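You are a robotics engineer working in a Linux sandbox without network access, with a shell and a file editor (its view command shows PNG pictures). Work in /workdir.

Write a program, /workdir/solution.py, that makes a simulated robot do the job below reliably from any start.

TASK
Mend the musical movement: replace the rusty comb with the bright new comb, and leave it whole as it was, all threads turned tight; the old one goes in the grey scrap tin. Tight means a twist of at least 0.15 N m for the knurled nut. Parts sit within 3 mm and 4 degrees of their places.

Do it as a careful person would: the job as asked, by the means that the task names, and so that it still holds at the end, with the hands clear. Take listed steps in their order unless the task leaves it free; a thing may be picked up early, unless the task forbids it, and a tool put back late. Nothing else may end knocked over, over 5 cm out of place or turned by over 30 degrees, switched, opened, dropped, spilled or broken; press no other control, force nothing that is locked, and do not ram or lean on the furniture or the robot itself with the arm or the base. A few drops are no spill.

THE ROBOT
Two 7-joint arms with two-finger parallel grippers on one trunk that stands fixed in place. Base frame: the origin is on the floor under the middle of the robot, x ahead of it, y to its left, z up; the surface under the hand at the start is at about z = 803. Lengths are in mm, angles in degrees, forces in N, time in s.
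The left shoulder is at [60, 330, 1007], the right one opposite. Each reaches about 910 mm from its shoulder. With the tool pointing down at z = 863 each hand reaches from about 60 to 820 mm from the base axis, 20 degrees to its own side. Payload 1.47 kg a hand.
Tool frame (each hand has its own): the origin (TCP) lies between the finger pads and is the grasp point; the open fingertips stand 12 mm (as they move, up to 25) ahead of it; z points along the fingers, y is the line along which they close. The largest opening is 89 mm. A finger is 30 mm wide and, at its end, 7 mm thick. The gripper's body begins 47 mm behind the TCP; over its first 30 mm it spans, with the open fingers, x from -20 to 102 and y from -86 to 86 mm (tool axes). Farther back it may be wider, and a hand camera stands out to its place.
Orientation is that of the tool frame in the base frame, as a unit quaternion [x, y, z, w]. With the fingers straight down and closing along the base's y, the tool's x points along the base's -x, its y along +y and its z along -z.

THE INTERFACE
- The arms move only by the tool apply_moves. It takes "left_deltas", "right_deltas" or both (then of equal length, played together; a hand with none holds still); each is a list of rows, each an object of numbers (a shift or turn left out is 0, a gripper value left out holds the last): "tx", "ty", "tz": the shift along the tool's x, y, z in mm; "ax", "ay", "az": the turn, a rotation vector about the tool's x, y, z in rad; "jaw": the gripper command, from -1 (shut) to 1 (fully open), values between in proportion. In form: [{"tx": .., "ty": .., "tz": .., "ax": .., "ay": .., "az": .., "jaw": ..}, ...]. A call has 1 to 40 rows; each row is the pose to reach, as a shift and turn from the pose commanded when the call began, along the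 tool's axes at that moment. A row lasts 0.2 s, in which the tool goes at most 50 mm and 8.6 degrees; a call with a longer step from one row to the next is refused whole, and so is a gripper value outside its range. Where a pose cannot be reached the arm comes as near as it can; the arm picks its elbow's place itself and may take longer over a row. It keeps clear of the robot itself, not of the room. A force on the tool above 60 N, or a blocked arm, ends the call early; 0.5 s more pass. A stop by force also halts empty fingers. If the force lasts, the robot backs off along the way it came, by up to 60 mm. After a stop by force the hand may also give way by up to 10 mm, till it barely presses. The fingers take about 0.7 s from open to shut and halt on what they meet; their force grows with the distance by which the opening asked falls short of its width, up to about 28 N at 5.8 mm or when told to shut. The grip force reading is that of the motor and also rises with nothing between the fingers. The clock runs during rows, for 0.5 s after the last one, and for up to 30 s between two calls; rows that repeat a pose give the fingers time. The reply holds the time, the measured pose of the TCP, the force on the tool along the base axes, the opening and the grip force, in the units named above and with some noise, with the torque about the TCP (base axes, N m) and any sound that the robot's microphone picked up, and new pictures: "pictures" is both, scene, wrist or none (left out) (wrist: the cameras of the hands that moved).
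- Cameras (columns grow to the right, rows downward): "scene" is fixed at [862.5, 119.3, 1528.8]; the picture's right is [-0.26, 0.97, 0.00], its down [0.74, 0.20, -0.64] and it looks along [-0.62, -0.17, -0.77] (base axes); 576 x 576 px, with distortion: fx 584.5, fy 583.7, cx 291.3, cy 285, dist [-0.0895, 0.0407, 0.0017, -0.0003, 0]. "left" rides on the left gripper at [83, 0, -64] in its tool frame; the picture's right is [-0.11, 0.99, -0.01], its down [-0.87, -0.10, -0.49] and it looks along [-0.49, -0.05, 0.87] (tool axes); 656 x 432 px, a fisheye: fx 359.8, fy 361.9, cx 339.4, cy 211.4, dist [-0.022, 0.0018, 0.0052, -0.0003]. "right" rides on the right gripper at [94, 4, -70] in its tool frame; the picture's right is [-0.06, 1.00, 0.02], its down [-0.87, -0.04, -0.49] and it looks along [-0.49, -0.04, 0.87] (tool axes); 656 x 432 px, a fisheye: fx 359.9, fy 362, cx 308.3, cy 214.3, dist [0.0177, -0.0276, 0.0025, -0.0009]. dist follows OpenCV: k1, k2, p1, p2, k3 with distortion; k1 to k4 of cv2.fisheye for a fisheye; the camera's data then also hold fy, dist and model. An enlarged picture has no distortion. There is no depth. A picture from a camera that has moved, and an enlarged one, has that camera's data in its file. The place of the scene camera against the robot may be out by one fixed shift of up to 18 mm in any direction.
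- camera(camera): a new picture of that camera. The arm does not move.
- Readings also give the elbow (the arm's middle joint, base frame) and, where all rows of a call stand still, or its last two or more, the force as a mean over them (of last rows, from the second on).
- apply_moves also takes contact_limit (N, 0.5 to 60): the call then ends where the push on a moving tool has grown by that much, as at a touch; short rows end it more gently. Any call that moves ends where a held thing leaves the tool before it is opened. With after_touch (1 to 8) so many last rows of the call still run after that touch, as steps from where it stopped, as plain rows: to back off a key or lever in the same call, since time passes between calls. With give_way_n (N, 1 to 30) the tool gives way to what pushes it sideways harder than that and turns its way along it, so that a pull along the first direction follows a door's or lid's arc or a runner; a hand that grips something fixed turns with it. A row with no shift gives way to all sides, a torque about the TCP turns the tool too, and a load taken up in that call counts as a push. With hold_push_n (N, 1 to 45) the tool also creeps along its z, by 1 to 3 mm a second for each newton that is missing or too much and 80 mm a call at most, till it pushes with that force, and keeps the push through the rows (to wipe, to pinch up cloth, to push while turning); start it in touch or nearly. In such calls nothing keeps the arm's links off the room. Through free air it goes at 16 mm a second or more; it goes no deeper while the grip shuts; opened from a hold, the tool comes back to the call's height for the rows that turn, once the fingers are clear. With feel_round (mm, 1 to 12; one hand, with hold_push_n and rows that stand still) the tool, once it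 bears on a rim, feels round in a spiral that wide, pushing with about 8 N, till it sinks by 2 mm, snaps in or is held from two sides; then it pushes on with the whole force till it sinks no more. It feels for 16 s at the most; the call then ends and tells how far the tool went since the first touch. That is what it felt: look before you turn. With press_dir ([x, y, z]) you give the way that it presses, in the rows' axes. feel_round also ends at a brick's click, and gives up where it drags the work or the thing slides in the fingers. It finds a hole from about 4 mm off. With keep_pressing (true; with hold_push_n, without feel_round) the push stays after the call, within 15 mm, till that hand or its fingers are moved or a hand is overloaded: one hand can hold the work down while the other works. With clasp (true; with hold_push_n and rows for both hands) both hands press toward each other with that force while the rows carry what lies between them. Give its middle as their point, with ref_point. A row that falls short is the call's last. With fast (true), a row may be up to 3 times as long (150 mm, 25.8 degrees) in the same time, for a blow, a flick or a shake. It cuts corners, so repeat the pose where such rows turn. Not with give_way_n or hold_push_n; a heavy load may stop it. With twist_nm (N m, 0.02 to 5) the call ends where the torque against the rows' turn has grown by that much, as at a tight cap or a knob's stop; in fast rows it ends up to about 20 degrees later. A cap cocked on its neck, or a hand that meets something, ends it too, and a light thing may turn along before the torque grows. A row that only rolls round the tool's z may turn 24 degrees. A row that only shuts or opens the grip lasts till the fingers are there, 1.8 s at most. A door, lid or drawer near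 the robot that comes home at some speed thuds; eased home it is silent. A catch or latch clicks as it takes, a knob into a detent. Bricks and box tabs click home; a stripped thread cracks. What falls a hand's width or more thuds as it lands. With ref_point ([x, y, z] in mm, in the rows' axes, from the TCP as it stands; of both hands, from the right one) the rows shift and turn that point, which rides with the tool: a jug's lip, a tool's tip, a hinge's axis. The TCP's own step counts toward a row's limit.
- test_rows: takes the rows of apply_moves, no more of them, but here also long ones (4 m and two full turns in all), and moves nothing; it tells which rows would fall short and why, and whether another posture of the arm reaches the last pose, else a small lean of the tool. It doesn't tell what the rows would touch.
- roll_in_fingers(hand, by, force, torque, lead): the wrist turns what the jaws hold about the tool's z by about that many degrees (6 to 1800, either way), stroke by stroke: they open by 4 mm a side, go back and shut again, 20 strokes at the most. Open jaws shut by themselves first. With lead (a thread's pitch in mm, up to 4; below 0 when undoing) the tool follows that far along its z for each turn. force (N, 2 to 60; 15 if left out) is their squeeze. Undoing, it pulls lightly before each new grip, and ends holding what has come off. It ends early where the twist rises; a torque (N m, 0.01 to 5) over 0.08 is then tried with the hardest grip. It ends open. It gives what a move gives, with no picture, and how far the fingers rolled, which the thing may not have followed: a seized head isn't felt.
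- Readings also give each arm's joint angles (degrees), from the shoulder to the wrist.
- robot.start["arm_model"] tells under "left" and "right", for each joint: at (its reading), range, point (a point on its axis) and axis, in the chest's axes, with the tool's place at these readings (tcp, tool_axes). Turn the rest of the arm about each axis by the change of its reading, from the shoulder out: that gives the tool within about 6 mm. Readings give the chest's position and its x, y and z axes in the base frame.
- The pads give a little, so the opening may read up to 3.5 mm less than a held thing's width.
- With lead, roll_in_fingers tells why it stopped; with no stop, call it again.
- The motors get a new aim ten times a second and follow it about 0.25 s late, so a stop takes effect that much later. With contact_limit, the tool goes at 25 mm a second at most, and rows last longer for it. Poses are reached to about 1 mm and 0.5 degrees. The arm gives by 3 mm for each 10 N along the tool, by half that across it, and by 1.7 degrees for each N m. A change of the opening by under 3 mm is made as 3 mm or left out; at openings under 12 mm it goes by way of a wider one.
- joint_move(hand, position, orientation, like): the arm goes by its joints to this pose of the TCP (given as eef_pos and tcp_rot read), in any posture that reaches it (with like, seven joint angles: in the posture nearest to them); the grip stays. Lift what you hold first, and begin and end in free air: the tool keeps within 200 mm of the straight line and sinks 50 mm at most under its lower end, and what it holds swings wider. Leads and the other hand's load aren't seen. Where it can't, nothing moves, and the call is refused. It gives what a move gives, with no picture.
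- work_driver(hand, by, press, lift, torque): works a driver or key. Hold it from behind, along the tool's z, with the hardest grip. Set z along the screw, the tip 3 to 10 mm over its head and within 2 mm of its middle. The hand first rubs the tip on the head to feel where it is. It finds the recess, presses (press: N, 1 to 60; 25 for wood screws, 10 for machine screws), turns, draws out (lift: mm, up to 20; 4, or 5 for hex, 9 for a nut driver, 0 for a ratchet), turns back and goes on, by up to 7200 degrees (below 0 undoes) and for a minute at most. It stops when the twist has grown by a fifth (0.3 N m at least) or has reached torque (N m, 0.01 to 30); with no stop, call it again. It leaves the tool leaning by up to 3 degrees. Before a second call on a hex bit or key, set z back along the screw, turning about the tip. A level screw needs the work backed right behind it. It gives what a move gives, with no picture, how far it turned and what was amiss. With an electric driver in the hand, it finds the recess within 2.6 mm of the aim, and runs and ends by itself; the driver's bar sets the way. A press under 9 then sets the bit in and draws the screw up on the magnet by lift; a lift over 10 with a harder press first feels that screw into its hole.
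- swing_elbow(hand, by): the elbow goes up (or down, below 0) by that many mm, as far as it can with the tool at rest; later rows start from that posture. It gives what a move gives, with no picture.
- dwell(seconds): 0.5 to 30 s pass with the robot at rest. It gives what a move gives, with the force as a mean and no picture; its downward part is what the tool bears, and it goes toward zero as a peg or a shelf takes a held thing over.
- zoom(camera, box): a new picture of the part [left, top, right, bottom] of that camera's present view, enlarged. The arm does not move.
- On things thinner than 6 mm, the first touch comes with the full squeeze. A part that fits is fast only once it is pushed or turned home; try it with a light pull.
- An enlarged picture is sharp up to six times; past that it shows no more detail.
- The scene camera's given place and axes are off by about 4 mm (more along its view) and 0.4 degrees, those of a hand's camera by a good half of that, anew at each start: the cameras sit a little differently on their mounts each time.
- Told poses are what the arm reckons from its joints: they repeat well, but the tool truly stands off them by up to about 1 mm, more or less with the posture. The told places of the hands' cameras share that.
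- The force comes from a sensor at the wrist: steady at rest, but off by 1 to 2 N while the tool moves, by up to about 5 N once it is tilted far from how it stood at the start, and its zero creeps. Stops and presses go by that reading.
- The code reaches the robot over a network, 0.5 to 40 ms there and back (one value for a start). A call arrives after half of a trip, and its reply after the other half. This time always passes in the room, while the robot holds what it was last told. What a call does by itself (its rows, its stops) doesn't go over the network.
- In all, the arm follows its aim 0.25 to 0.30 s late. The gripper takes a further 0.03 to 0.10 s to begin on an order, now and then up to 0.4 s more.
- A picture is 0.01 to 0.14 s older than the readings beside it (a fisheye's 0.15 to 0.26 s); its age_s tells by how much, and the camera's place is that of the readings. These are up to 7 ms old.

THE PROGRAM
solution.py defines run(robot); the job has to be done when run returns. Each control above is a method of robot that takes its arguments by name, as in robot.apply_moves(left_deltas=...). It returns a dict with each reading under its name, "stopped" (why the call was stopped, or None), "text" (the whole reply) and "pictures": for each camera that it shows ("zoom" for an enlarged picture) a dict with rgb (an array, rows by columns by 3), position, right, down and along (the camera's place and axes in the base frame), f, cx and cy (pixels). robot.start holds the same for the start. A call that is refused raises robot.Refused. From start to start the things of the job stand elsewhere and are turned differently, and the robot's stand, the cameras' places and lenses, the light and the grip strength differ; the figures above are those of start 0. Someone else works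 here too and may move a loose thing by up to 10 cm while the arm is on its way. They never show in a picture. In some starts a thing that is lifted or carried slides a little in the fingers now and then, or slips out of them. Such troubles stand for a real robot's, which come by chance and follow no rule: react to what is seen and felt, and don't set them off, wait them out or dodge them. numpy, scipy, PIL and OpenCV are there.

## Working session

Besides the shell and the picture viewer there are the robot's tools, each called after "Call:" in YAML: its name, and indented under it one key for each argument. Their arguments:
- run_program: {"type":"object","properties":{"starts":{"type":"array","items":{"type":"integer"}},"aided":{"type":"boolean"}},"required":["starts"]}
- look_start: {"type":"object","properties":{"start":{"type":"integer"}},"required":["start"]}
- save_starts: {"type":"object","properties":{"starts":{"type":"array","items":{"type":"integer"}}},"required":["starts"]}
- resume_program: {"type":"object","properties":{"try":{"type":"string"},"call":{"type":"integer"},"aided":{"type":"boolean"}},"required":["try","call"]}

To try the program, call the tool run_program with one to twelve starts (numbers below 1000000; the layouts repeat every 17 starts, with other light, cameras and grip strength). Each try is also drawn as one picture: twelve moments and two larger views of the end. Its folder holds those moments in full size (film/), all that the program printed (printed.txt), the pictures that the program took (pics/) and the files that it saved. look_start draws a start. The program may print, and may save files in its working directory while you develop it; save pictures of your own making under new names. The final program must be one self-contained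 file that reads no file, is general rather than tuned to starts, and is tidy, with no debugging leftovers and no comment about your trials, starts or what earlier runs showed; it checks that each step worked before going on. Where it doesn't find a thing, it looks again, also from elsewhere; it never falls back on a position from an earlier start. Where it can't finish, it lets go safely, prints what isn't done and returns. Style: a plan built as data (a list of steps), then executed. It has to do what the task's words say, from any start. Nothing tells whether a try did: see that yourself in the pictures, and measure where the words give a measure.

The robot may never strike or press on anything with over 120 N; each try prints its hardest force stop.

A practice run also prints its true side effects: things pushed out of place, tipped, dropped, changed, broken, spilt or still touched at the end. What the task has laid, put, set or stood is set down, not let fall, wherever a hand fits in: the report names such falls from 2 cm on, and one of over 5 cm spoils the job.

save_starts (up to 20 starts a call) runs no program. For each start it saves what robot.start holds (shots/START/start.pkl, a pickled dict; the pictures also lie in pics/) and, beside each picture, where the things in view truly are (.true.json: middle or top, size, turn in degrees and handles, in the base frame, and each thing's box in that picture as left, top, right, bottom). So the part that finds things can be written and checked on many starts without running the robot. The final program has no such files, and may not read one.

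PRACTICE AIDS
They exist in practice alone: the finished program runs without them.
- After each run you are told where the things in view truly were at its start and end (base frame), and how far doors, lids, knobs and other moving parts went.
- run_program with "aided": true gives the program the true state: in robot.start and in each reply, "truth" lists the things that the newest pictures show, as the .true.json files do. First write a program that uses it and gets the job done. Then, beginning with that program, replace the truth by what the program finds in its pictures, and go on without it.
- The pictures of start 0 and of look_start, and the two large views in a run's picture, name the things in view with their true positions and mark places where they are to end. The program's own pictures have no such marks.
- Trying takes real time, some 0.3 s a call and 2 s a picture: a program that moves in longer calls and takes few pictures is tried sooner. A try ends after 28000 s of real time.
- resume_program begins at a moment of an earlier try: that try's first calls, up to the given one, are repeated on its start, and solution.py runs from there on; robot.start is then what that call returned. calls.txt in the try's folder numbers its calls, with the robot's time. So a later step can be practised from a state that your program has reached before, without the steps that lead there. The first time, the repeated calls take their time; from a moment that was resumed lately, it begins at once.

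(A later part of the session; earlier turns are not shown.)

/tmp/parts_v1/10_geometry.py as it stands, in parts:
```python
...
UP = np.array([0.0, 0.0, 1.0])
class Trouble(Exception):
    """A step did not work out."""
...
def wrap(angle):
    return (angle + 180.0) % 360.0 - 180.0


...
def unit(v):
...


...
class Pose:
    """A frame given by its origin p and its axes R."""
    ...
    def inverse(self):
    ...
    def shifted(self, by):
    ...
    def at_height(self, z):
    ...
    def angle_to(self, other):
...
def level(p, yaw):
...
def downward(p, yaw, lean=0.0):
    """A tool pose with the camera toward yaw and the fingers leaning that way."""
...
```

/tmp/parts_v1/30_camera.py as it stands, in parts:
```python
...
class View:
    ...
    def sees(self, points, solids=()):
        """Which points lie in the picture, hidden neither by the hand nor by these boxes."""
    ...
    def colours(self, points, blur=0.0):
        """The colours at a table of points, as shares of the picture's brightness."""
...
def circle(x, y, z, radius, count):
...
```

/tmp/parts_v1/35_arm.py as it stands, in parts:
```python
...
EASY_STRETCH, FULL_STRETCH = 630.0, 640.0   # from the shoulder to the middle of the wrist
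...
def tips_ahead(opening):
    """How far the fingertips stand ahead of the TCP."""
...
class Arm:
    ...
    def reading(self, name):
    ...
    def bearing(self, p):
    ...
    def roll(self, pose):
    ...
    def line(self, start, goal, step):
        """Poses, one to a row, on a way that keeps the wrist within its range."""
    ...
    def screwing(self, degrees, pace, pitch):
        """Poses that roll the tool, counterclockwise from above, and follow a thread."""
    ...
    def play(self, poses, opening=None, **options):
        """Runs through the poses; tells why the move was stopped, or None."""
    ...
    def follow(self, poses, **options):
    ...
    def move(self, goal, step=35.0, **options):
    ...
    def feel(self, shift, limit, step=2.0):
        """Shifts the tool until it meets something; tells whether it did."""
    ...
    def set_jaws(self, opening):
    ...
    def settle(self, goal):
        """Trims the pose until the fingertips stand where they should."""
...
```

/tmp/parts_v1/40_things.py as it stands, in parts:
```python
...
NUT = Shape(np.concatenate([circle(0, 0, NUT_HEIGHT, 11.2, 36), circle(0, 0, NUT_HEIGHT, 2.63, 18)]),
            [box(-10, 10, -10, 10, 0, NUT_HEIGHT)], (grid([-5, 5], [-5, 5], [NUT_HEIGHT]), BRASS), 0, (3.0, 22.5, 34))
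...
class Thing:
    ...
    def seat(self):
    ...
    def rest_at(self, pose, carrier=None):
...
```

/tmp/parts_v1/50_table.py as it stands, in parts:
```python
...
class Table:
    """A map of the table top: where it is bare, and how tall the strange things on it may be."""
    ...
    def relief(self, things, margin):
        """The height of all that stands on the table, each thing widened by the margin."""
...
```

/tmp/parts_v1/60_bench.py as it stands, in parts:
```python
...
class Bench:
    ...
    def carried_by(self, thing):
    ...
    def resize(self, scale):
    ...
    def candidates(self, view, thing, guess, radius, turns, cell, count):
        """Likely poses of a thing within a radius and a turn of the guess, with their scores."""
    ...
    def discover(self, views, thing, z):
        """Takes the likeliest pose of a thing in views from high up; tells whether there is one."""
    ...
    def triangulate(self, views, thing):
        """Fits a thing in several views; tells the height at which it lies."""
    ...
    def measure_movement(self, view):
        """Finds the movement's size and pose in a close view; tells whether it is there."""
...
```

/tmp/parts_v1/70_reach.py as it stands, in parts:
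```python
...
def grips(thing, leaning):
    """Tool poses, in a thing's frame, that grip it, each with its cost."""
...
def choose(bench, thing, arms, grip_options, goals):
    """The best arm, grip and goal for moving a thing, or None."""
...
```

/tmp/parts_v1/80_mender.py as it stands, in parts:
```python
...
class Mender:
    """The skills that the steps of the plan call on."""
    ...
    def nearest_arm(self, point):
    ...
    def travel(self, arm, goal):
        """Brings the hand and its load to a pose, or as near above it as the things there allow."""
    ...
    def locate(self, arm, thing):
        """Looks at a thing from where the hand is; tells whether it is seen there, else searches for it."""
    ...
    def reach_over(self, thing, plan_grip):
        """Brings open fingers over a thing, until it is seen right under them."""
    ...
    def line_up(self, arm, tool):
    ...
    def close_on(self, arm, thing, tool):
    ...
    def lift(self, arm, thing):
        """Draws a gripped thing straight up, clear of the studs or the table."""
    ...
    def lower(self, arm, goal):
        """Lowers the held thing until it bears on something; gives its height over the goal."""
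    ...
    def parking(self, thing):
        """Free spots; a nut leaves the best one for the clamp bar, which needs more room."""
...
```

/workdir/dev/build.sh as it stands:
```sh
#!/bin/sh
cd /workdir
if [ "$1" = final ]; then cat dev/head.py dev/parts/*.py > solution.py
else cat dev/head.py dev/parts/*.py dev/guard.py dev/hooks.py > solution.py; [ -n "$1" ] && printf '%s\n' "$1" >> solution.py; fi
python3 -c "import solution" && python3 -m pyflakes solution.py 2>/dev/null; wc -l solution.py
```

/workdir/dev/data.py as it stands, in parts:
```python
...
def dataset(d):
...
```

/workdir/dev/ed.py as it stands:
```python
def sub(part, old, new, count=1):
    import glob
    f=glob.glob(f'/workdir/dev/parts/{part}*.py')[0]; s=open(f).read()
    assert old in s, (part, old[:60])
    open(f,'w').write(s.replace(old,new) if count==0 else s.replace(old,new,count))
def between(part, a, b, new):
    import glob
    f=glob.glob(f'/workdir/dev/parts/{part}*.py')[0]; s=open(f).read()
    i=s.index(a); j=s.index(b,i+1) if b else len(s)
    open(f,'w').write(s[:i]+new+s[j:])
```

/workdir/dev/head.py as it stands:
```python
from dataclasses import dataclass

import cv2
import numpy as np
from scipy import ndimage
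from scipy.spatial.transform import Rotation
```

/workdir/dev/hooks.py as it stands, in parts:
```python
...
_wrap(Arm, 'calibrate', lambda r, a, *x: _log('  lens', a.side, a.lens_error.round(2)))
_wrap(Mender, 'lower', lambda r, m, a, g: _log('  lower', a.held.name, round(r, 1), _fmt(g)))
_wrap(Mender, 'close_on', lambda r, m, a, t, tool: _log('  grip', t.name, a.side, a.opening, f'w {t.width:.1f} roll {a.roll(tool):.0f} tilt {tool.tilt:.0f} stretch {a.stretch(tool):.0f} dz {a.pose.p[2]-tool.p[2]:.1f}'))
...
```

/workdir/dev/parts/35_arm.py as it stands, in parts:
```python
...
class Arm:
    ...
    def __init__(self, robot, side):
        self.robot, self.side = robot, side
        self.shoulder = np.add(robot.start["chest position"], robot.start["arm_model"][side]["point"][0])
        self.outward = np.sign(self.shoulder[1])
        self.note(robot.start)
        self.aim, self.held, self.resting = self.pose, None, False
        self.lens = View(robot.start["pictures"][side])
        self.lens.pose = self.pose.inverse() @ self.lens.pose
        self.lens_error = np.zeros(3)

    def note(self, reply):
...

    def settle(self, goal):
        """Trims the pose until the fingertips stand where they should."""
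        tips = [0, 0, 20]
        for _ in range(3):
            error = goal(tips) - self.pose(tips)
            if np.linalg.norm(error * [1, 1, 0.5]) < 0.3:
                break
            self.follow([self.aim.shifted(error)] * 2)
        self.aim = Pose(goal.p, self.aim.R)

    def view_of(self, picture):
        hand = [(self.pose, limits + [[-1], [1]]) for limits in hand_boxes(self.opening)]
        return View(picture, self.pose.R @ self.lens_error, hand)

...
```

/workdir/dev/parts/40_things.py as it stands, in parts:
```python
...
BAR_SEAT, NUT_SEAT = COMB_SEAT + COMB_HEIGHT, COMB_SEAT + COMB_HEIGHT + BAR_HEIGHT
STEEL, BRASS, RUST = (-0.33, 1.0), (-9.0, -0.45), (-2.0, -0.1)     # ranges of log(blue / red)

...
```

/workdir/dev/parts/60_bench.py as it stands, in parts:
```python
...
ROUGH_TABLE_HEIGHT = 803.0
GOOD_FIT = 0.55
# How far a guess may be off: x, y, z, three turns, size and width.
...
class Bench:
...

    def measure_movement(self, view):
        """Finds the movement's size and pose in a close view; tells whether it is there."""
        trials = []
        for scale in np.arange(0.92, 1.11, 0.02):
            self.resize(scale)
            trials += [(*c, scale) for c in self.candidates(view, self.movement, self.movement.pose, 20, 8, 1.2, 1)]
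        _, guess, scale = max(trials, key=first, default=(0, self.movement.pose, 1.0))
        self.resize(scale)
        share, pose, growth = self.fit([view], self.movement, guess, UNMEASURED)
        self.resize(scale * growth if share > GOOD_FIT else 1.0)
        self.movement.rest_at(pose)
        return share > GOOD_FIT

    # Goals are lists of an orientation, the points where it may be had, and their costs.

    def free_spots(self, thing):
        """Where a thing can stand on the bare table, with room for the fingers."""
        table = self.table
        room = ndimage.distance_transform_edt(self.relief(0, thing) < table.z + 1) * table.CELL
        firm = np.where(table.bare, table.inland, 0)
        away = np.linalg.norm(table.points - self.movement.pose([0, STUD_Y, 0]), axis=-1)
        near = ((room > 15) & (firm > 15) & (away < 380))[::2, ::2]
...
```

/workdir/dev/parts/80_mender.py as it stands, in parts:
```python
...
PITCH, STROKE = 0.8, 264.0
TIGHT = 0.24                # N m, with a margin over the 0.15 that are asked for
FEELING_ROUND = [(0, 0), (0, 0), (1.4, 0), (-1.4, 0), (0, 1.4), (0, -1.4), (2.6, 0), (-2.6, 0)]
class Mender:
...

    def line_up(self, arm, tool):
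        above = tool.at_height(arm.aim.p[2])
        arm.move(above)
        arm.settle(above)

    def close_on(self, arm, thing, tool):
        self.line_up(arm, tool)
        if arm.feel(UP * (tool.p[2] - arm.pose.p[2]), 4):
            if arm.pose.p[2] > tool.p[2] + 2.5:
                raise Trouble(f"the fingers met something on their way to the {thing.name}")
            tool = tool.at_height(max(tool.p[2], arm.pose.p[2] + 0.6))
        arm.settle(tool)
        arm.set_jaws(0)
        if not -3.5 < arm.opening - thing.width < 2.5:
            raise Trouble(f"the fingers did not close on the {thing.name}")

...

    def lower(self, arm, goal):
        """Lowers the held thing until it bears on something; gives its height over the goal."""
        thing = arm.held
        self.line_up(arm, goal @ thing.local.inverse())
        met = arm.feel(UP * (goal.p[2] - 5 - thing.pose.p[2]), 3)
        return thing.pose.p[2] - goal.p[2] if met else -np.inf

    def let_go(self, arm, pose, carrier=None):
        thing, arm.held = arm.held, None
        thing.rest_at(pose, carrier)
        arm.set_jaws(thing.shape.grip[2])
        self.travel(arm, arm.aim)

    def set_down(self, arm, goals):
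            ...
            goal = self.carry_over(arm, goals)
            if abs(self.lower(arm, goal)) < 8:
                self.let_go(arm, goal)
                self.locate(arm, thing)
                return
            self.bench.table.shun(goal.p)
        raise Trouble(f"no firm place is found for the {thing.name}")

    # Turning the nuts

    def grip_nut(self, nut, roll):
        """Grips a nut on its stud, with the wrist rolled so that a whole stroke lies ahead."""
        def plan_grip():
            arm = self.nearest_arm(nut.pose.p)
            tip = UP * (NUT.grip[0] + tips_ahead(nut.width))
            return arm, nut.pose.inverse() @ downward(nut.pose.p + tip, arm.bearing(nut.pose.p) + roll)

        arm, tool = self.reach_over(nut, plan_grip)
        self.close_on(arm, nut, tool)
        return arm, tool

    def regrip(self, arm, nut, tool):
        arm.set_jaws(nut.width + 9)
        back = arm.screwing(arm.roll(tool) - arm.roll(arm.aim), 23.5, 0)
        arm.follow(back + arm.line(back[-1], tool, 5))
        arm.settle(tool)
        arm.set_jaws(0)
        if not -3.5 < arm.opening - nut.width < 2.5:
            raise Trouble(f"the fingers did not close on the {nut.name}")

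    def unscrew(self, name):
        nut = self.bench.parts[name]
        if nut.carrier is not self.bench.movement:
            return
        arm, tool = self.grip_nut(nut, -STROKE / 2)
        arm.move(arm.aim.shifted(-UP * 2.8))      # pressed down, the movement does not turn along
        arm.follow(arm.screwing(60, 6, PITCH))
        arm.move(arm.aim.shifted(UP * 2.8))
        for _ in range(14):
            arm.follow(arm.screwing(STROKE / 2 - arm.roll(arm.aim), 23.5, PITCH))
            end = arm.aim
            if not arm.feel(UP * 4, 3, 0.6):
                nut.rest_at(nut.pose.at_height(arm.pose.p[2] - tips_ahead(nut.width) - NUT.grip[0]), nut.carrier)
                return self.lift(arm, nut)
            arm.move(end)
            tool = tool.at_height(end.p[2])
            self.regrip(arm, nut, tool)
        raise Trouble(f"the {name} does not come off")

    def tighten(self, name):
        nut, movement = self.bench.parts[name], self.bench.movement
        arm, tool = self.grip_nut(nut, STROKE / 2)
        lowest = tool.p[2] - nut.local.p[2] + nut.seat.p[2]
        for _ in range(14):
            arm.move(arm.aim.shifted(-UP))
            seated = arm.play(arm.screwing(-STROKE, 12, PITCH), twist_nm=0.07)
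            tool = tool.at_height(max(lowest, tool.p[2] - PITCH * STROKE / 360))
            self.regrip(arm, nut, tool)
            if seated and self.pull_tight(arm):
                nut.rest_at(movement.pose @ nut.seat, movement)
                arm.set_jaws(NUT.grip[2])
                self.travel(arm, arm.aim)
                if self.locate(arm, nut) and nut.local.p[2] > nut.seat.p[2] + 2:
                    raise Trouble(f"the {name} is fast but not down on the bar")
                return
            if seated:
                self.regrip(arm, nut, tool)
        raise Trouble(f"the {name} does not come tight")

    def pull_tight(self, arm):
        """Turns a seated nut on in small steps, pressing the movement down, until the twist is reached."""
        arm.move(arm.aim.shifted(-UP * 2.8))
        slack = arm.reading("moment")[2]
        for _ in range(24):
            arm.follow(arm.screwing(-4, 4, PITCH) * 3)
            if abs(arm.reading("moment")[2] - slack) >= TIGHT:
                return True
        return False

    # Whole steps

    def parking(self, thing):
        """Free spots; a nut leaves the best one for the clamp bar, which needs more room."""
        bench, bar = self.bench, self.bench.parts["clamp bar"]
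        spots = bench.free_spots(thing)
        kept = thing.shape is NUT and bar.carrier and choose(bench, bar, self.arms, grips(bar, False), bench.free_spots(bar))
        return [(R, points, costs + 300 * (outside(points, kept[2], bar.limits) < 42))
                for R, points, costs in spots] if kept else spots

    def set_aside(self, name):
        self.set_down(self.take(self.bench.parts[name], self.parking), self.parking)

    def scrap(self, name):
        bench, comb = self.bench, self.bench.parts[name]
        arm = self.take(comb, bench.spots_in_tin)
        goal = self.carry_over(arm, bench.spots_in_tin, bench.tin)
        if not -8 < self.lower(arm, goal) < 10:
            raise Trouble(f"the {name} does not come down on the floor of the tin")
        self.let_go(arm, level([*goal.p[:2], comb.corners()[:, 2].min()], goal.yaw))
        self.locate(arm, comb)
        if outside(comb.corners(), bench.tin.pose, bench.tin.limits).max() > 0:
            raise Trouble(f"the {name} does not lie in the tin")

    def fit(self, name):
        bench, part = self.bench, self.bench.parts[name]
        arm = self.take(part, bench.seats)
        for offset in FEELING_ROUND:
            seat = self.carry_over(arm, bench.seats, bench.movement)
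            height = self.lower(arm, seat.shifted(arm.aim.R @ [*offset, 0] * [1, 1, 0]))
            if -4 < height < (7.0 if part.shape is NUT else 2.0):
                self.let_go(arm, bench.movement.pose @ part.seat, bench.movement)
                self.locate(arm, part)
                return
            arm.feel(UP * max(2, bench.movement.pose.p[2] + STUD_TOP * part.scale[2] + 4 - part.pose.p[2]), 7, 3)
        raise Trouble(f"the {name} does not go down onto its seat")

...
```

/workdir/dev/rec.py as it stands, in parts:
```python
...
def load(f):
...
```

```bash
cd /workdir/dev; python3 - <<'E'
from ed import *
between('35','    def settle','    def view_of','''    def settle(self, goal, tolerance=0.45):
        """Trims the pose until the fingertips stand where they should."""
        if self.pose.angle_to(goal) > 0.8:
            self.aim = self.pose
            self.move(goal)
        tips = [0, 0, 20]
        for _ in range(6):
            error = goal(tips) - self.pose(tips)
            size = np.linalg.norm(error * [1, 1, 0.4])
            if size < tolerance:
                break
            self.follow([self.aim.shifted(error * (1 - 0.25 / size))] * 2)
        self.aim = Pose(goal.p, self.aim.R)

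''')
sub('40','(-9.0, -0.45)','(-9.0, -0.3)')
between('60','    def measure_movement','    # Goals are','''    def measure_movement(self, view):
        """Finds the movement's size and pose, either way round, in a close view; tells whether it is there."""
        movement, fits = self.movement, []
        for way in (0, 180):
            guess, trials = movement.pose @ level([0, 0, 0], way), []
            for scale in np.arange(0.92, 1.11, 0.02):
                self.resize(scale)
                trials += [(*c, scale) for c in self.candidates(view, movement, guess, 20, 8, 1.2, 1)]
            _, guess, scale = max(trials, key=first, default=(0, guess, 1.0))
            self.resize(scale)
            share, pose, growth = self.fit([view], movement, guess, UNMEASURED)
            fits.append((share, pose, scale * growth))
        share, pose, scale = max(fits, key=first)
        self.resize(scale if share > GOOD_FIT else 1.0)
        if share > GOOD_FIT:
            movement.rest_at(pose)
        return share > GOOD_FIT

''')
sub('60','GOOD_FIT = 0.55','GOOD_FIT = 0.5')
sub('80','TIGHT = 0.24                # N m, with a margin over the 0.15 that are asked for','TIGHT, SURELY_TIGHT = 0.15, 0.21')
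between('80','    # Turning the nuts','    # Whole steps','''    # Turning the nuts

    def over_nut(self, nut, roll):
        """The arm for a nut on its stud, and the tool's pose that grips it."""
        arm = self.nearest_arm(nut.pose.p)
        return arm, downward(nut.pose.p + UP * (NUT.grip[0] + tips_ahead(nut.width)), arm.bearing(nut.pose.p) + roll)

    def grip_nut(self, nut, roll):
        def plan_grip():
            arm, tool = self.over_nut(nut, roll)
            if arm.stretch(tool.shifted(UP * 25)) > FULL_STRETCH + 3:
                raise Trouble(f"the {nut.name} is out of reach")
            return arm, nut.pose.inverse() @ tool

        arm, tool = self.reach_over(nut, plan_grip)
        self.close_on(arm, nut, tool)
        return arm, tool

    def regrip(self, arm, nut, tool):
        arm.set_jaws(nut.width + 9)
        back = arm.screwing(arm.roll(tool) - arm.roll(arm.aim), 23.5, 0)
        arm.follow(back + arm.line(back[-1], tool, 5))
        arm.settle(tool, 0.7)
        self.shut_on(arm, nut)

    def draw_nearer(self):
        """Slides the movement by its nearer nut until both studs are within easy reach."""
        bench = self.bench
        for _ in range(4):
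            reaches = []
            for nut in (part for part in bench.carried_by(bench.movement) if part.shape is NUT):
                arm, tool = self.over_nut(nut, 0)
                reaches.append((arm.stretch(tool.shifted(UP * 30)), arm, nut))
            stretch, far_arm, far_nut = max(reaches, key=first)
            if stretch < FULL_STRETCH - 4:
                return
            arm, _ = self.grip_nut(min(reaches, key=first)[2], 0)
            arm.feel(unit((far_arm.shoulder - far_nut.pose.p) * [1, 1, 0]) * min(25, stretch - EASY_STRETCH + 8), 20)
            self.release(arm, NUT)
            self.locate(arm, bench.movement)
        raise Trouble("the movement cannot be brought within reach")

    def unscrew(self, name):
        nut = self.bench.parts[name]
        if nut.carrier is not self.bench.movement:
            return
        self.draw_nearer()
        arm, tool = self.grip_nut(nut, -STROKE / 2)
        arm.move(arm.aim.shifted(-UP * 3))        # pressed down, the movement does not turn along
        arm.follow(arm.screwing(48, 6, PITCH))
        arm.move(arm.aim.shifted(UP * 3))
        for _ in range(14):
            arm.follow(arm.screwing(STROKE / 2 - arm.roll(arm.aim), 23.5, PITCH))
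            end = arm.aim
            if not arm.feel(UP * 4, 3, 0.6):
                nut.rest_at(nut.pose.at_height(arm.pose.p[2] - tips_ahead(nut.width) - NUT.grip[0]), nut.carrier)
                return self.lift(arm, nut)
            arm.move(end)
            tool = tool.at_height(end.p[2])
            self.regrip(arm, nut, tool)
        raise Trouble(f"the {name} does not come off")

    def tighten(self, name):
        nut, movement = self.bench.parts[name], self.bench.movement
        arm, tool = self.grip_nut(nut, STROKE / 2)
        lowest, twist = tool.p[2] - nut.local.p[2] + nut.seat.p[2], None
        for _ in range(14):
            arm.move(arm.aim.shifted(-UP))
            seated = arm.play(arm.screwing(-STROKE / 2 - arm.roll(arm.aim), 12, PITCH), twist_nm=0.07)
            tool = tool.at_height(max(lowest, tool.p[2] - PITCH * STROKE / 360))
            self.regrip(arm, nut, tool)
            twist = self.pull_tight(arm) if seated else None
            if twist is not None:
                nut.rest_at(movement.pose @ nut.seat, movement)
                break
        self.release(arm, NUT)
        if twist is None or twist < TIGHT:
            raise Trouble(f"the {name} does not come tight")
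        if self.locate(arm, nut) and nut.local.p[2] > nut.seat.p[2] + 2:
            raise Trouble(f"the {name} is fast but not down on the bar")

    def pull_tight(self, arm):
        """Turns a seated nut on in small steps, pressing the movement down so that it stays put.

        It ends when the twist is high enough or has had time to get there; gives that twist,
        or None if the nut still runs freely.
        """
        twists, firm_steps = [0.0] * 3, 0
        arm.move(arm.aim.shifted(-UP * 5))
        for _ in range(40):
            arm.follow(arm.screwing(-2.5, 2.5, PITCH))
            twists.append(arm.reading("moment")[2] - arm.idle_twist)
            firm_steps += bool(firm_steps or np.mean(twists[-4:]) > 0.12)
            if np.mean(twists[-4:]) >= SURELY_TIGHT or firm_steps > 9:
                break
        arm.move(arm.aim.shifted(UP * 5))
        return max(np.mean(twists[-4:]), np.mean(twists[-8:])) if firm_steps else None

''')
sub('80','''        arm.settle(tool)
        arm.set_jaws(0)
        if not -3.5 < arm.opening - thing.width < 2.5:''','''        arm.settle(tool, 0.6)
        self.shut_on(arm, thing)

    def shut_on(self, arm, thing):
        arm.idle_twist = arm.reading("moment")[2]
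        arm.set_jaws(0)
        if not -3.5 < arm.opening - thing.width < 2.5:''')
sub('80','''    def let_go(self, arm, pose, carrier=None):
        thing, arm.held = arm.held, None
        thing.rest_at(pose, carrier)
        arm.set_jaws(thing.shape.grip[2])
        self.travel(arm, arm.aim)
''','''    def release(self, arm, shape):
        arm.set_jaws(shape.grip[2])
        self.travel(arm, arm.aim)

    def let_go(self, arm, pose, carrier=None):
        thing, arm.held = arm.held, None
        thing.rest_at(pose, carrier)
        self.release(arm, thing.shape)
''')
sub('80','''    def line_up(self, arm, tool):
        above = tool.at_height(arm.aim.p[2])
        arm.move(above)
        arm.settle(above)
''','''    def line_up(self, arm, tool, tolerance):
        above = tool.at_height(arm.aim.p[2])
        arm.move(above)
        arm.settle(above, tolerance)
''')
sub('80','self.line_up(arm, tool)\n','self.line_up(arm, tool, 1.0)\n')
sub('80','def lower(self, arm, goal):','def lower(self, arm, goal, tolerance=1.5):')
sub('80','self.line_up(arm, goal @ thing.local.inverse())','self.line_up(arm, goal @ thing.local.inverse(), tolerance)')
sub('80','* [1, 1, 0]))\n            if -4','* [1, 1, 0]), 0.45)\n            if -4')
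sub('35','        self.lens_error = np.zeros(3)\n','        self.lens_error, self.idle_twist = np.zeros(3), 0.0\n')
E
sed -i "s/_wrap(Mender, 'lower', lambda r, m, a, g:/_wrap(Mender, 'pull_tight', lambda r, m, a: _log('  twist', r))\n_wrap(Mender, 'lower', lambda r, m, a, g, *x:/" hooks.py
cat > /tmp/b.py <<'E'
import sys,time; sys.path.insert(0,'/workdir/dev')
from data import *
class Rb: start=pickle.load(open('/workdir/shots/0/start.pkl','rb'))
ims=[]
for d in sys.argv[1:]:
    T,V,D=dataset('011_start'+d); m=Mender(Rb); b=m.bench; vs=V['survey']; t0=time.time()
    c=b.parts['new comb'];b.discover(vs,b.tin,803);b.discover(vs,c,803); z1=b.triangulate(vs,b.tin);z=b.triangulate(vs,c); z0=T['musical movement']['foot_top_z'][0]
    w=(b.tin,b.movement,b.parts['new comb']); ok=[b.discover(vs,t,z) for t in w[1:2]]; b.table=Table(vs,z,w); b.table.z=z0
    for t in w: t.rest_at(t.pose.at_height(z0))
    r=b.measure_movement(V['movement'][0])
    print(d,r,round(wrap(b.movement.pose.yaw-T['musical movement']['yaw'])),[round(a.stretch(t.shifted(UP*30))) for a,t in (m.over_nut(b.parts[n],0) for n in ('first nut','second nut'))],end=' ')
    for n in ('cover','first nut','second nut','clamp bar'):
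        p=b.parts[n]; c=choose(b,p,m.arms,grips(p,False),m.parking(p))
        if c: print(c[0].side[0],round(c[1].tilt),c[2].p[:2].round(),end=' '); p.rest_at(c[2])
        else: print(n,'NONE',end=' ')
    print()
    t=b.table; L=[np.where(v.sees(t.points)[...,None],v.colours(t.points),np.nan) for v in vs]
    im=np.nan_to_num(np.nanmedian(L,0)*110).clip(0,255).astype('u1')[...,::-1]; im=cv2.resize(im,None,fx=2,fy=2)
    for M,col in ((t.bare,(0,255,0)),(b.relief(0)>t.z+1,(0,0,255))):
        cv2.drawContours(im,cv2.findContours(cv2.resize(M.astype('u1'),None,fx=2,fy=2),cv2.RETR_LIST,1)[0],-1,col,1)
    for a in m.arms: cv2.circle(im,tuple(((a.shoulder[:2]-t.CORNER)/1.5)[::-1].astype(int).tolist()),int(705/1.5),(255,255,0),1)
    ims.append(im[20:560,130:830])
cv2.imwrite('/workdir/dev/v.png',np.hstack(ims))
E
python3 /tmp/b.py 118 114 2>&1 | grep -v Warn
```

```text
  im=np.nan_to_num(np.nanmedian(L,0)*110).clip(0,255).astype('u1')[...,::-1]; im=cv2.resize(im,None,fx=2,fy=2)
118 True 1 [619, 652] r 42 [ 858. -138.] r 0 [570.  54.] second nut NONE r 0 [ 432. -108.] 
114 True 0 [579, 585] l 15 [780. 288.] l 0 [558.  78.] l 0 [594. 132.] l 0 [552.  12.] 
```

View /workdir/dev/v.png

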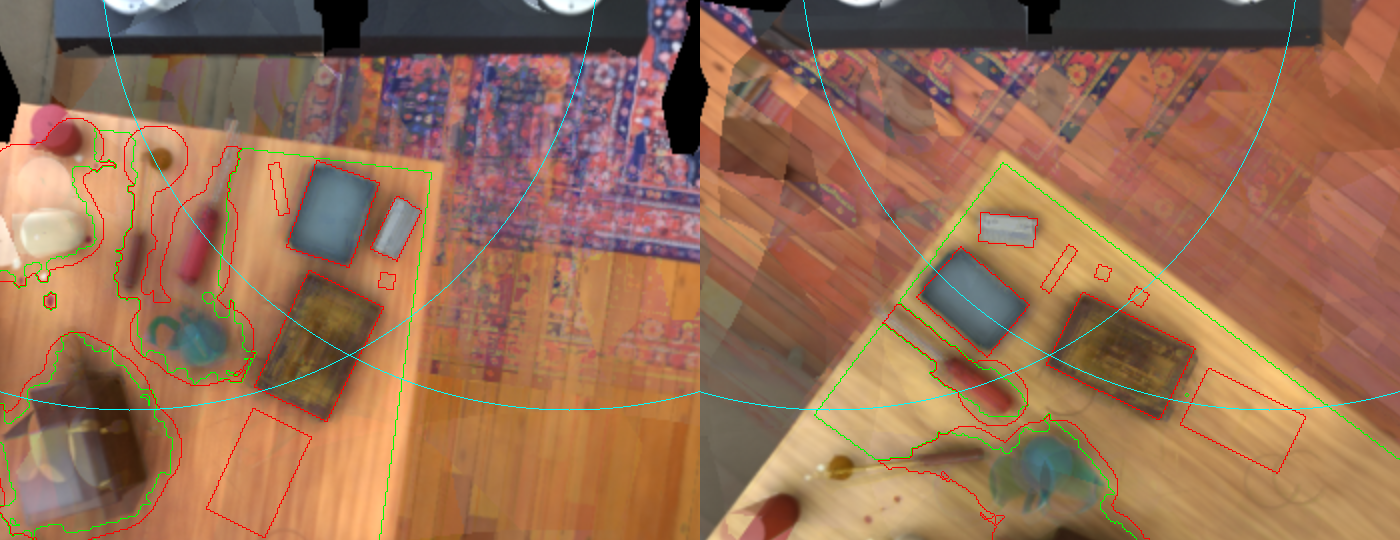

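```bash
cd /workdir; dev/build.sh 'CALLS, SECS = 1100, 4500'; nproc
```

```text
1408 solution.py
2
```

Call:
run_program:
  starts: [135,127,132,120,121,122,123,124]
  aided: true

```text
start 135: the program ran to its end; ended at 860 s after 451 calls; force stops 0; side effects: none; picture: runs/017_start135/film.png
truly, at the start (base frame, mm): bright new comb middle [492.0, 68.0, 815.0], turned -25.0 degrees; brass clamp bar middle [678.0, -26.0, 864.0], turned 154.0 degrees; clear dust cover middle [668.0, -48.0, 873.0], turned 154.0 degrees; knurled nut middle [703.0, -38.0, 876.0], turned -159.0 degrees; knurled nut middle [654.0, -15.0, 876.0], turned 49.0 degrees; rusty comb middle [674.0, -36.0, 854.0], turned 154.0 degrees; scrap tin top [470.0, -28.0, 813.0], turned 161.0 degrees; lighter trigger middle [483.0, -214.0, 839.0], slid to -0.0 (shut 0.0, open 3.0); long gas lighter middle [453.0, -203.0, 821.0], turned 161.0 degrees; grey scrap tin middle [470.0, -28.0, 819.0], turned 161.0 degrees; candle snuffer middle [476.0, -306.0, 826.0], turned 166.0 degrees; plant jug middle [644.0, -232.0, 869.0], turned -146.0 degrees; pillar candle middle [358.0, -429.0, 841.0], turned -143.0 degrees; pillar candle middle [492.0, -427.0, 857.0], turned -163.0 degrees; musical movement middle [668.0, -48.0, 844.0], turned 154.0 degrees
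truly, at the end (base frame, mm): bright new comb middle [645.0, -45.0, 854.0], turned 167.0 degrees; brass clamp bar middle [648.0, -35.0, 864.0], turned 167.0 degrees; clear dust cover middle [641.0, -60.0, 873.0], turned 167.0 degrees; knurled nut middle [675.0, -42.0, 875.0], turned -151.0 degrees; knurled nut middle [621.0, -29.0, 875.0], turned -111.0 degrees; rusty comb middle [468.0, -26.0, 818.0], turned 161.0 degrees; scrap tin top [470.0, -28.0, 813.0], turned 161.0 degrees; pillar candle middle [358.0, -429.0, 841.0], turned -143.0 degrees; pillar candle middle [492.0, -427.0, 857.0], turned -163.0 degrees; candle snuffer middle [476.0, -306.0, 826.0], turned 166.0 degrees; lighter trigger middle [483.0, -214.0, 839.0], slid to -0.0 (shut 0.0, open 3.0); long gas lighter middle [453.0, -203.0, 821.0], turned 161.0 degrees
truly, parts that move: lighter trigger slides from 0 (shut) to 3 (open) mm: -0 at the start, -0 to -0 on the way, -0 at the end; music box lid turns from 0 (shut) to 100 (open) degrees: -0 at the start, -0 to -0 on the way, -0 at the end; music box crank turns from 0 (shut) to 360 (open) degrees: -0 at the start, -0 to -0 on the way, -0 at the end; typewriter stop key slides from 0 (shut) to 12 (open) mm: -0 at the start, -0 to -0 on the way, -0 at the end; typewriter P key slides from 0 (shut) to 12 (open) mm: -0 at the start, -0 to -0 on the way, -0 at the end; typewriter L key slides from 0 (shut) to 12 (open) mm: -0 at the start, -0 to -0 on the way, -0 at the end; typewriter comma key slides from 0 (shut) to 12 (open) mm: -0 at the start, -0 to -0 on the way, -0 at the end; typewriter O key slides from 0 (shut) to 12 (open) mm: -0 at the start, -0 to -0 on the way, -0 at the end
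The movement is mended.

start 127: the program ran to its end; ended at 664 s after 385 calls; force stops 0; side effects: none; picture: runs/017_start127/film.png
truly, at the start (base frame, mm): bright new comb middle [448.0, 48.0, 813.0], turned 7.0 degrees; brass clamp bar middle [675.0, 58.0, 862.0], turned -156.0 degrees; clear dust cover middle [685.0, 36.0, 871.0], turned -156.0 degrees; knurled nut middle [700.0, 69.0, 873.0], turned -156.0 degrees; knurled nut middle [651.0, 47.0, 873.0], turned 174.0 degrees; rusty comb middle [679.0, 49.0, 853.0], turned -156.0 degrees; scrap tin top [506.0, -73.0, 811.0], turned -171.0 degrees; lighter trigger middle [521.0, -193.0, 837.0], slid to -0.0 (shut 0.0, open 3.0); grey scrap tin middle [506.0, -73.0, 818.0], turned -171.0 degrees; long gas lighter middle [489.0, -198.0, 819.0], turned -170.0 degrees
truly, at the end (base frame, mm): bright new comb middle [455.0, 40.0, 813.0], turned -170.0 degrees; brass clamp bar middle [534.0, 31.0, 811.0], turned 130.0 degrees; clear dust cover middle [882.0, 96.0, 849.0], turned -156.0 degrees; knurled nut middle [432.0, -12.0, 814.0], turned 57.0 degrees; knurled nut middle [479.0, 0.0, 814.0], turned 114.0 degrees; rusty comb middle [509.0, -76.0, 817.0], turned -169.0 degrees; scrap tin top [507.0, -77.0, 811.0], turned -169.0 degrees; lighter trigger middle [521.0, -193.0, 837.0], slid to -0.0 (shut 0.0, open 3.0)
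truly, parts that move: lighter trigger slides from 0 (shut) to 3 (open) mm: -0 at the start, -0 to -0 on the way, -0 at the end; music box crank turns from 0 (shut) to 360 (open) degrees: -0 at the start, -0 to -0 on the way, -0 at the end; music box lid turns from 0 (shut) to 100 (open) degrees: -0 at the start, -0 to -0 on the way, -0 at the end; typewriter space bar slides from 0 (shut) to 10 (open) mm: -0 at the start, -0 to -0 on the way, -0 at the end
fit the new comb: the new comb does not go down onto its seat
fit the new comb: the new comb does not go down onto its seat
fit the new comb: the new comb does not go down onto its seat
Not done: fit the new comb; put the clamp bar back; put the second nut on its stud; tighten the second nut; put the first nut on its stud; tighten the first nut; put the cover back; take the hands away

start 132: the program ran to its end; ended at 789 s after 409 calls; force stops 0; side effects: none; picture: runs/017_start132/film.png
truly, at the start (base frame, mm): bright new comb middle [580.0, -140.0, 807.0], turned -89.0 degrees; brass clamp bar middle [640.0, 98.0, 858.0], turned -104.0 degrees; clear dust cover middle [664.0, 92.0, 867.0], turned -104.0 degrees; knurled nut middle [647.0, 125.0, 869.0], turned 24.0 degrees; knurled nut middle [633.0, 71.0, 869.0], turned -104.0 degrees; rusty comb middle [650.0, 96.0, 848.0], turned -104.0 degrees; scrap tin top [685.0, -133.0, 805.0], turned -83.0 degrees; musical movement middle [664.0, 92.0, 837.0], turned -104.0 degrees; grey scrap tin middle [685.0, -133.0, 812.0], turned -83.0 degrees
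truly, at the end (base frame, mm): bright new comb middle [649.0, 97.0, 848.0], turned -105.0 degrees; brass clamp bar middle [639.0, 100.0, 858.0], turned -105.0 degrees; clear dust cover middle [664.0, 94.0, 867.0], turned -105.0 degrees; knurled nut middle [646.0, 127.0, 869.0], turned 163.0 degrees; knurled nut middle [631.0, 73.0, 869.0], turned -65.0 degrees; rusty comb middle [681.0, -134.0, 811.0], turned -85.0 degrees; scrap tin top [685.0, -133.0, 805.0], turned -83.0 degrees
truly, parts that move: music box lid turns from 0 (shut) to 100 (open) degrees: -0 at the start, -0 to -0 on the way, -0 at the end; lighter trigger slides from 0 (shut) to 3 (open) mm: -0 at the start, -0 to -0 on the way, -0 at the end; music box crank turns from 0 (shut) to 360 (open) degrees: -0 at the start, -0 to -0 on the way, -0 at the end; typewriter space bar slides from 0 (shut) to 10 (open) mm: -0 at the start, -0 to -0 on the way, -0 at the end; typewriter X key slides from 0 (shut) to 12 (open) mm: -0 at the start, -0 to -0 on the way, -0 at the end; typewriter Z key slides from 0 (shut) to 12 (open) mm: -0 at the start, -0 to -0 on the way, -0 at the end; typewriter C key slides from 0 (shut) to 12 (open) mm: -0 at the start, -0 to -0 on the way, -0 at the end; typewriter V key slides from 0 (shut) to 12 (open) mm: -0 at the start, -0 to -0 on the way, -0 at the end
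The movement is mended.

start 120: the program ran to its end; ended at 345 s after 181 calls; force stops 0; side effects: none; picture: runs/017_start120/film.png
truly, at the start (base frame, mm): bright new comb middle [590.0, -138.0, 806.0], turned 130.0 degrees; brass clamp bar middle [597.0, 102.0, 856.0], turned -78.0 degrees; clear dust cover middle [621.0, 107.0, 865.0], turned -78.0 degrees; knurled nut middle [591.0, 129.0, 867.0], turned -78.0 degrees; knurled nut middle [603.0, 75.0, 868.0], turned -1.0 degrees; rusty comb middle [607.0, 104.0, 846.0], turned -78.0 degrees; scrap tin top [683.0, -64.0, 804.0], turned -80.0 degrees; grey scrap tin middle [683.0, -64.0, 811.0], turned -80.0 degrees; musical movement middle [621.0, 107.0, 836.0], turned -78.0 degrees
truly, at the end (base frame, mm): bright new comb middle [590.0, -138.0, 806.0], turned 130.0 degrees; brass clamp bar middle [597.0, 102.0, 856.0], turned -78.0 degrees; clear dust cover middle [569.0, 308.0, 843.0], turned -78.0 degrees; knurled nut middle [591.0, 128.0, 867.0], turned -78.0 degrees; knurled nut middle [536.0, 7.0, 807.0], turned 162.0 degrees; rusty comb middle [607.0, 104.0, 846.0], turned -78.0 degrees; scrap tin top [683.0, -64.0, 804.0], turned -80.0 degrees
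truly, parts that move: music box lid turns from 0 (shut) to 100 (open) degrees: -0 at the start, -0 to -0 on the way, -0 at the end; lighter trigger slides from 0 (shut) to 3 (open) mm: -0 at the start, -0 to -0 on the way, -0 at the end; music box crank turns from 0 (shut) to 360 (open) degrees: -0 at the start, -0 to -0 on the way, -0 at the end; typewriter P key slides from 0 (shut) to 11 (open) mm: -0 at the start, -0 to -0 on the way, -0 at the end; typewriter stop key slides from 0 (shut) to 11 (open) mm: -0 at the start, -0 to -0 on the way, -0 at the end
take off the cover: the cover slipped out of the fingers
set the first nut aside: the first nut slipped out of the fingers
set the first nut aside: the first nut is not seen under the fingers
set the first nut aside: the first nut is not seen under the fingers
Not done: set the first nut aside; undo the second nut; set the second nut aside; take off the clamp bar; put the rusty comb in the tin; fit the new comb; put the clamp bar back; put the second nut on its stud; tighten the second nut; put the first nut on its stud; tighten the first nut; put the cover back; take the hands away

start 121: the program ran to its end; ended at 958 s after 498 calls; force stops 0; side effects: none; picture: runs/017_start121/film.png
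truly, at the start (base frame, mm): bright new comb middle [497.0, 59.0, 811.0], turned -177.0 degrees; brass clamp bar middle [539.0, -29.0, 859.0], turned -179.0 degrees; clear dust cover middle [539.0, -52.0, 867.0], turned -179.0 degrees; knurled nut middle [564.0, -28.0, 871.0], turned -59.0 degrees; knurled nut middle [513.0, -29.0, 869.0], turned -179.0 degrees; rusty comb middle [539.0, -38.0, 849.0], turned -179.0 degrees; scrap tin top [345.0, -70.0, 810.0], turned -172.0 degrees; lighter trigger middle [384.0, -237.0, 836.0], slid to -0.0 (shut 0.0, open 3.0); long gas lighter middle [352.0, -237.0, 818.0], turned -180.0 degrees; grey scrap tin middle [345.0, -70.0, 816.0], turned -172.0 degrees; candle snuffer middle [403.0, -325.0, 825.0], turned -173.0 degrees; musical movement middle [539.0, -52.0, 839.0], turned -179.0 degrees; plant jug middle [603.0, -230.0, 866.0], turned -77.0 degrees; pillar candle middle [522.0, -407.0, 855.0], turned 180.0 degrees; music box crank middle [615.0, -291.0, 830.0], turned to -0.0 degrees (shut 0.0, open 360.0)
truly, at the end (base frame, mm): bright new comb middle [538.0, -39.0, 849.0], turned -178.0 degrees; brass clamp bar middle [538.0, -28.0, 859.0], turned -178.0 degrees; clear dust cover middle [539.0, -52.0, 867.0], turned -178.0 degrees; knurled nut middle [564.0, -28.0, 869.0], turned 152.0 degrees; knurled nut middle [512.0, -30.0, 869.0], turned -43.0 degrees; rusty comb middle [348.0, -68.0, 815.0], turned -172.0 degrees; scrap tin top [345.0, -70.0, 810.0], turned -172.0 degrees; pillar candle middle [334.0, -512.0, 842.0], turned -119.0 degrees; candle snuffer middle [403.0, -325.0, 825.0], turned -173.0 degrees; pillar candle middle [522.0, -407.0, 855.0], turned 180.0 degrees; lighter trigger middle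 [384.0, -237.0, 836.0], slid to -0.0 (shut 0.0, open 3.0); long gas lighter middle [352.0, -237.0, 818.0], turned -180.0 degrees
truly, parts that move: lighter trigger slides from 0 (shut) to 3 (open) mm: -0 at the start, -0 to -0 on the way, -0 at the end; music box crank turns from 0 (shut) to 360 (open) degrees: -0 at the start, -0 to -0 on the way, -0 at the end; music box lid turns from 0 (shut) to 100 (open) degrees: -0 at the start, -0 to -0 on the way, -0 at the end; typewriter stop key slides from 0 (shut) to 11 (open) mm: -0 at the start, -0 to -0 on the way, -0 at the end; typewriter P key slides from 0 (shut) to 11 (open) mm: -0 at the start, -0 to -0 on the way, -0 at the end; typewriter L key slides from 0 (shut) to 11 (open) mm: -0 at the start, -0 to -0 on the way, -0 at the end; typewriter 0 key slides from 0 (shut) to 11 (open) mm: -0 at the start, -0 to -0 on the way, -0 at the end; typewriter comma key slides from 0 (shut) to 11 (open) mm: -0 at the start, -0 to -0 on the way, -0 at the end
The movement is mended.

start 122: the program ran to its end; ended at 870 s after 489 calls; force stops 0; side effects: none; picture: runs/017_start122/film.png
truly, at the start (base frame, mm): bright new comb middle [357.0, -69.0, 805.0], turned 51.0 degrees; brass clamp bar middle [554.0, -139.0, 854.0], turned -173.0 degrees; clear dust cover middle [557.0, -163.0, 862.0], turned -173.0 degrees; knurled nut middle [581.0, -136.0, 865.0], turned 121.0 degrees; knurled nut middle [528.0, -142.0, 864.0], turned -173.0 degrees; rusty comb middle [555.0, -149.0, 844.0], turned -173.0 degrees; scrap tin top [351.0, -179.0, 803.0], turned 173.0 degrees; lighter trigger middle [381.0, -290.0, 829.0], slid to -0.0 (shut 0.0, open 3.0); grey scrap tin middle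 [351.0, -179.0, 810.0], turned 173.0 degrees; long gas lighter middle [351.0, -282.0, 811.0], turned 166.0 degrees; plant jug middle [553.0, -383.0, 859.0], turned -75.0 degrees; candle snuffer middle [361.0, -436.0, 818.0], turned 147.0 degrees; musical movement middle [557.0, -163.0, 834.0], turned -173.0 degrees; pillar candle middle [360.0, -555.0, 847.0], turned -162.0 degrees; pillar candle middle [277.0, -550.0, 837.0], turned -152.0 degrees
truly, at the end (base frame, mm): bright new comb middle [554.0, -151.0, 844.0], turned -173.0 degrees; brass clamp bar middle [553.0, -140.0, 854.0], turned -174.0 degrees; clear dust cover middle [555.0, -163.0, 862.0], turned -173.0 degrees; knurled nut middle [580.0, -137.0, 864.0], turned 57.0 degrees; knurled nut middle [526.0, -144.0, 864.0], turned 62.0 degrees; rusty comb middle [353.0, -168.0, 809.0], turned 173.0 degrees; scrap tin top [352.0, -176.0, 803.0], turned 173.0 degrees; pillar candle middle [360.0, -555.0, 847.0], turned -162.0 degrees; pillar candle middle [277.0, -550.0, 837.0], turned -152.0 degrees; candle snuffer middle [361.0, -436.0, 818.0], turned 147.0 degrees; lighter trigger middle [381.0, -290.0, 829.0], slid to -0.0 (shut 0.0, open 3.0); long gas lighter middle [351.0, -282.0, 811.0], turned 166.0 degrees; plant jug middle [553.0, -383.0, 859.0], turned -75.0 degrees; grey scrap tin middle [352.0, -176.0, 810.0], turned 173.0 degrees
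truly, parts that move: lighter trigger slides from 0 (shut) to 3 (open) mm: -0 at the start, -0 to -0 on the way, -0 at the end; music box lid turns from 0 (shut) to 100 (open) degrees: -0 at the start, -0 to -0 on the way, -0 at the end; music box crank turns from 0 (shut) to 360 (open) degrees: -0 at the start, -0 to -0 on the way, -0 at the end
put the clamp bar back: the clamp bar does not go down onto its seat
The movement is mended.

start 123: the program ran to its end; ended at 999 s after 499 calls; force stops 0; side effects: none; picture: runs/017_start123/film.png
truly, at the start (base frame, mm): bright new comb middle [636.0, -98.0, 801.0], turned 4.0 degrees; brass clamp bar middle [597.0, -190.0, 851.0], turned 152.0 degrees; clear dust cover middle [586.0, -211.0, 860.0], turned 152.0 degrees; knurled nut middle [622.0, -202.0, 863.0], turned 38.0 degrees; knurled nut middle [573.0, -177.0, 861.0], turned 152.0 degrees; rusty comb middle [592.0, -199.0, 841.0], turned 152.0 degrees; scrap tin top [374.0, -134.0, 798.0], turned 169.0 degrees; lighter trigger middle [383.0, -301.0, 825.0], slid to -0.0 (shut 0.0, open 3.0); long gas lighter middle [352.0, -295.0, 807.0], turned 168.0 degrees; plant jug middle [540.0, -418.0, 855.0], turned -115.0 degrees; candle snuffer middle [381.0, -403.0, 812.0], turned 141.0 degrees; musical movement middle [586.0, -211.0, 830.0], turned 152.0 degrees; grey scrap tin middle [374.0, -134.0, 805.0], turned 169.0 degrees; pillar candle middle [361.0, -545.0, 845.0], turned 143.0 degrees; music box crank middle [580.0, -478.0, 818.0], turned to -0.0 degrees (shut 0.0, open 360.0); music box lid middle [696.0, -486.0, 871.0], turned to -0.0 degrees (shut 0.0, open 100.0)
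truly, at the end (base frame, mm): bright new comb middle [591.0, -200.0, 841.0], turned 153.0 degrees; brass clamp bar middle [596.0, -191.0, 851.0], turned 153.0 degrees; clear dust cover middle [584.0, -214.0, 860.0], turned 153.0 degrees; knurled nut middle [620.0, -203.0, 861.0], turned -74.0 degrees; knurled nut middle [571.0, -178.0, 861.0], turned 132.0 degrees; rusty comb middle [372.0, -139.0, 804.0], turned 169.0 degrees; scrap tin top [374.0, -134.0, 798.0], turned 169.0 degrees; pillar candle middle [361.0, -545.0, 845.0], turned 143.0 degrees; lighter trigger middle [383.0, -301.0, 825.0], slid to -0.0 (shut 0.0, open 3.0); candle snuffer middle [381.0, -403.0, 812.0], turned 141.0 degrees; pillar candle middle [250.0, -592.0, 828.0], turned 141.0 degrees; long gas lighter middle [352.0, -295.0, 807.0], turned 168.0 degrees; plant jug middle [540.0, -418.0, 855.0], turned -115.0 degrees; music box crank middle [580.0, -478.0, 818.0], turned to -0.0 degrees (shut 0.0, open 360.0)
truly, parts that move: lighter trigger slides from 0 (shut) to 3 (open) mm: -0 at the start, -0 to -0 on the way, -0 at the end; music box crank turns from 0 (shut) to 360 (open) degrees: -0 at the start, -0 to -0 on the way, -0 at the end; music box lid turns from 0 (shut) to 100 (open) degrees: -0 at the start, -0 to -0 on the way, -0 at the end; typewriter carriage slides from 0 (shut) to 137 (open) mm: 0 at the start, 0 to 0 on the way, 0 at the end; typewriter P key slides from 0 (shut) to 12 (open) mm: -0 at the start, -0 to -0 on the way, -0 at the end; typewriter 0 key slides from 0 (shut) to 12 (open) mm: -0 at the start, -0 to -0 on the way, -0 at the end; typewriter O key slides from 0 (shut) to 12 (open) mm: -0 at the start, -0 to -0 on the way, -0 at the end; typewriter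 L key slides from 0 (shut) to 12 (open) mm: -0 at the start, -0 to -0 on the way, -0 at the end
put the cover back: the cover does not go down onto its seat
The movement is mended.

start 124: the program ran to its end; ended at 555 s after 297 calls; force stops 0; side effects: none; picture: runs/017_start124/film.png
truly, at the start (base frame, mm): bright new comb middle [559.0, 122.0, 812.0], turned -136.0 degrees; brass clamp bar middle [596.0, 23.0, 862.0], turned -135.0 degrees; clear dust cover middle [614.0, 6.0, 870.0], turned -135.0 degrees; knurled nut middle [615.0, 43.0, 872.0], turned -135.0 degrees; knurled nut middle [577.0, 4.0, 873.0], turned 69.0 degrees; rusty comb middle [604.0, 16.0, 852.0], turned -135.0 degrees; scrap tin top [469.0, -141.0, 810.0], turned 133.0 degrees; grey scrap tin middle [469.0, -141.0, 817.0], turned 133.0 degrees; lighter trigger middle [575.0, -235.0, 837.0], slid to -0.0 (shut 0.0, open 3.0); long gas lighter middle [554.0, -259.0, 818.0], turned -131.0 degrees; musical movement middle [614.0, 6.0, 841.0], turned -135.0 degrees
truly, at the end (base frame, mm): bright new comb middle [603.0, 17.0, 852.0], turned -135.0 degrees; brass clamp bar middle [596.0, 23.0, 862.0], turned -134.0 degrees; clear dust cover middle [749.0, 168.0, 848.0], turned -134.0 degrees; knurled nut middle [498.0, -53.0, 813.0], turned 159.0 degrees; knurled nut middle [400.0, -60.0, 813.0], turned -171.0 degrees; rusty comb middle [470.0, -139.0, 816.0], turned -47.0 degrees; scrap tin top [468.0, -142.0, 810.0], turned 133.0 degrees
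truly, parts that move: lighter trigger slides from 0 (shut) to 3 (open) mm: -0 at the start, -0 to -0 on the way, -0 at the end; music box lid turns from 0 (shut) to 100 (open) degrees: -0 at the start, -0 to -0 on the way, -0 at the end; music box crank turns from 0 (shut) to 360 (open) degrees: -0 at the start, -0 to -0 on the way, -0 at the end; typewriter stop key slides from 0 (shut) to 11 (open) mm: -0 at the start, -0 to -0 on the way, -0 at the end; typewriter comma key slides from 0 (shut) to 11 (open) mm: -0 at the start, -0 to -0 on the way, -0 at the end; typewriter L key slides from 0 (shut) to 11 (open) mm: -0 at the start, -0 to -0 on the way, -0 at the end; typewriter M key slides from 0 (shut) to 11 (open) mm: -0 at the start, -0 to -0 on the way, -0 at the end; typewriter K key slides from 0 (shut) to 11 (open) mm: -0 at the start, -0 to -0 on the way, -0 at the end
put the second nut on its stud: the fingers met something on their way to the second nut
put the second nut on its stud: the fingers met something on their way to the second nut
put the second nut on its stud: the fingers met something on their way to the second nut
Not done: put the second nut on its stud; tighten the second nut; put the first nut on its stud; tighten the first nut; put the cover back; take the hands away
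```

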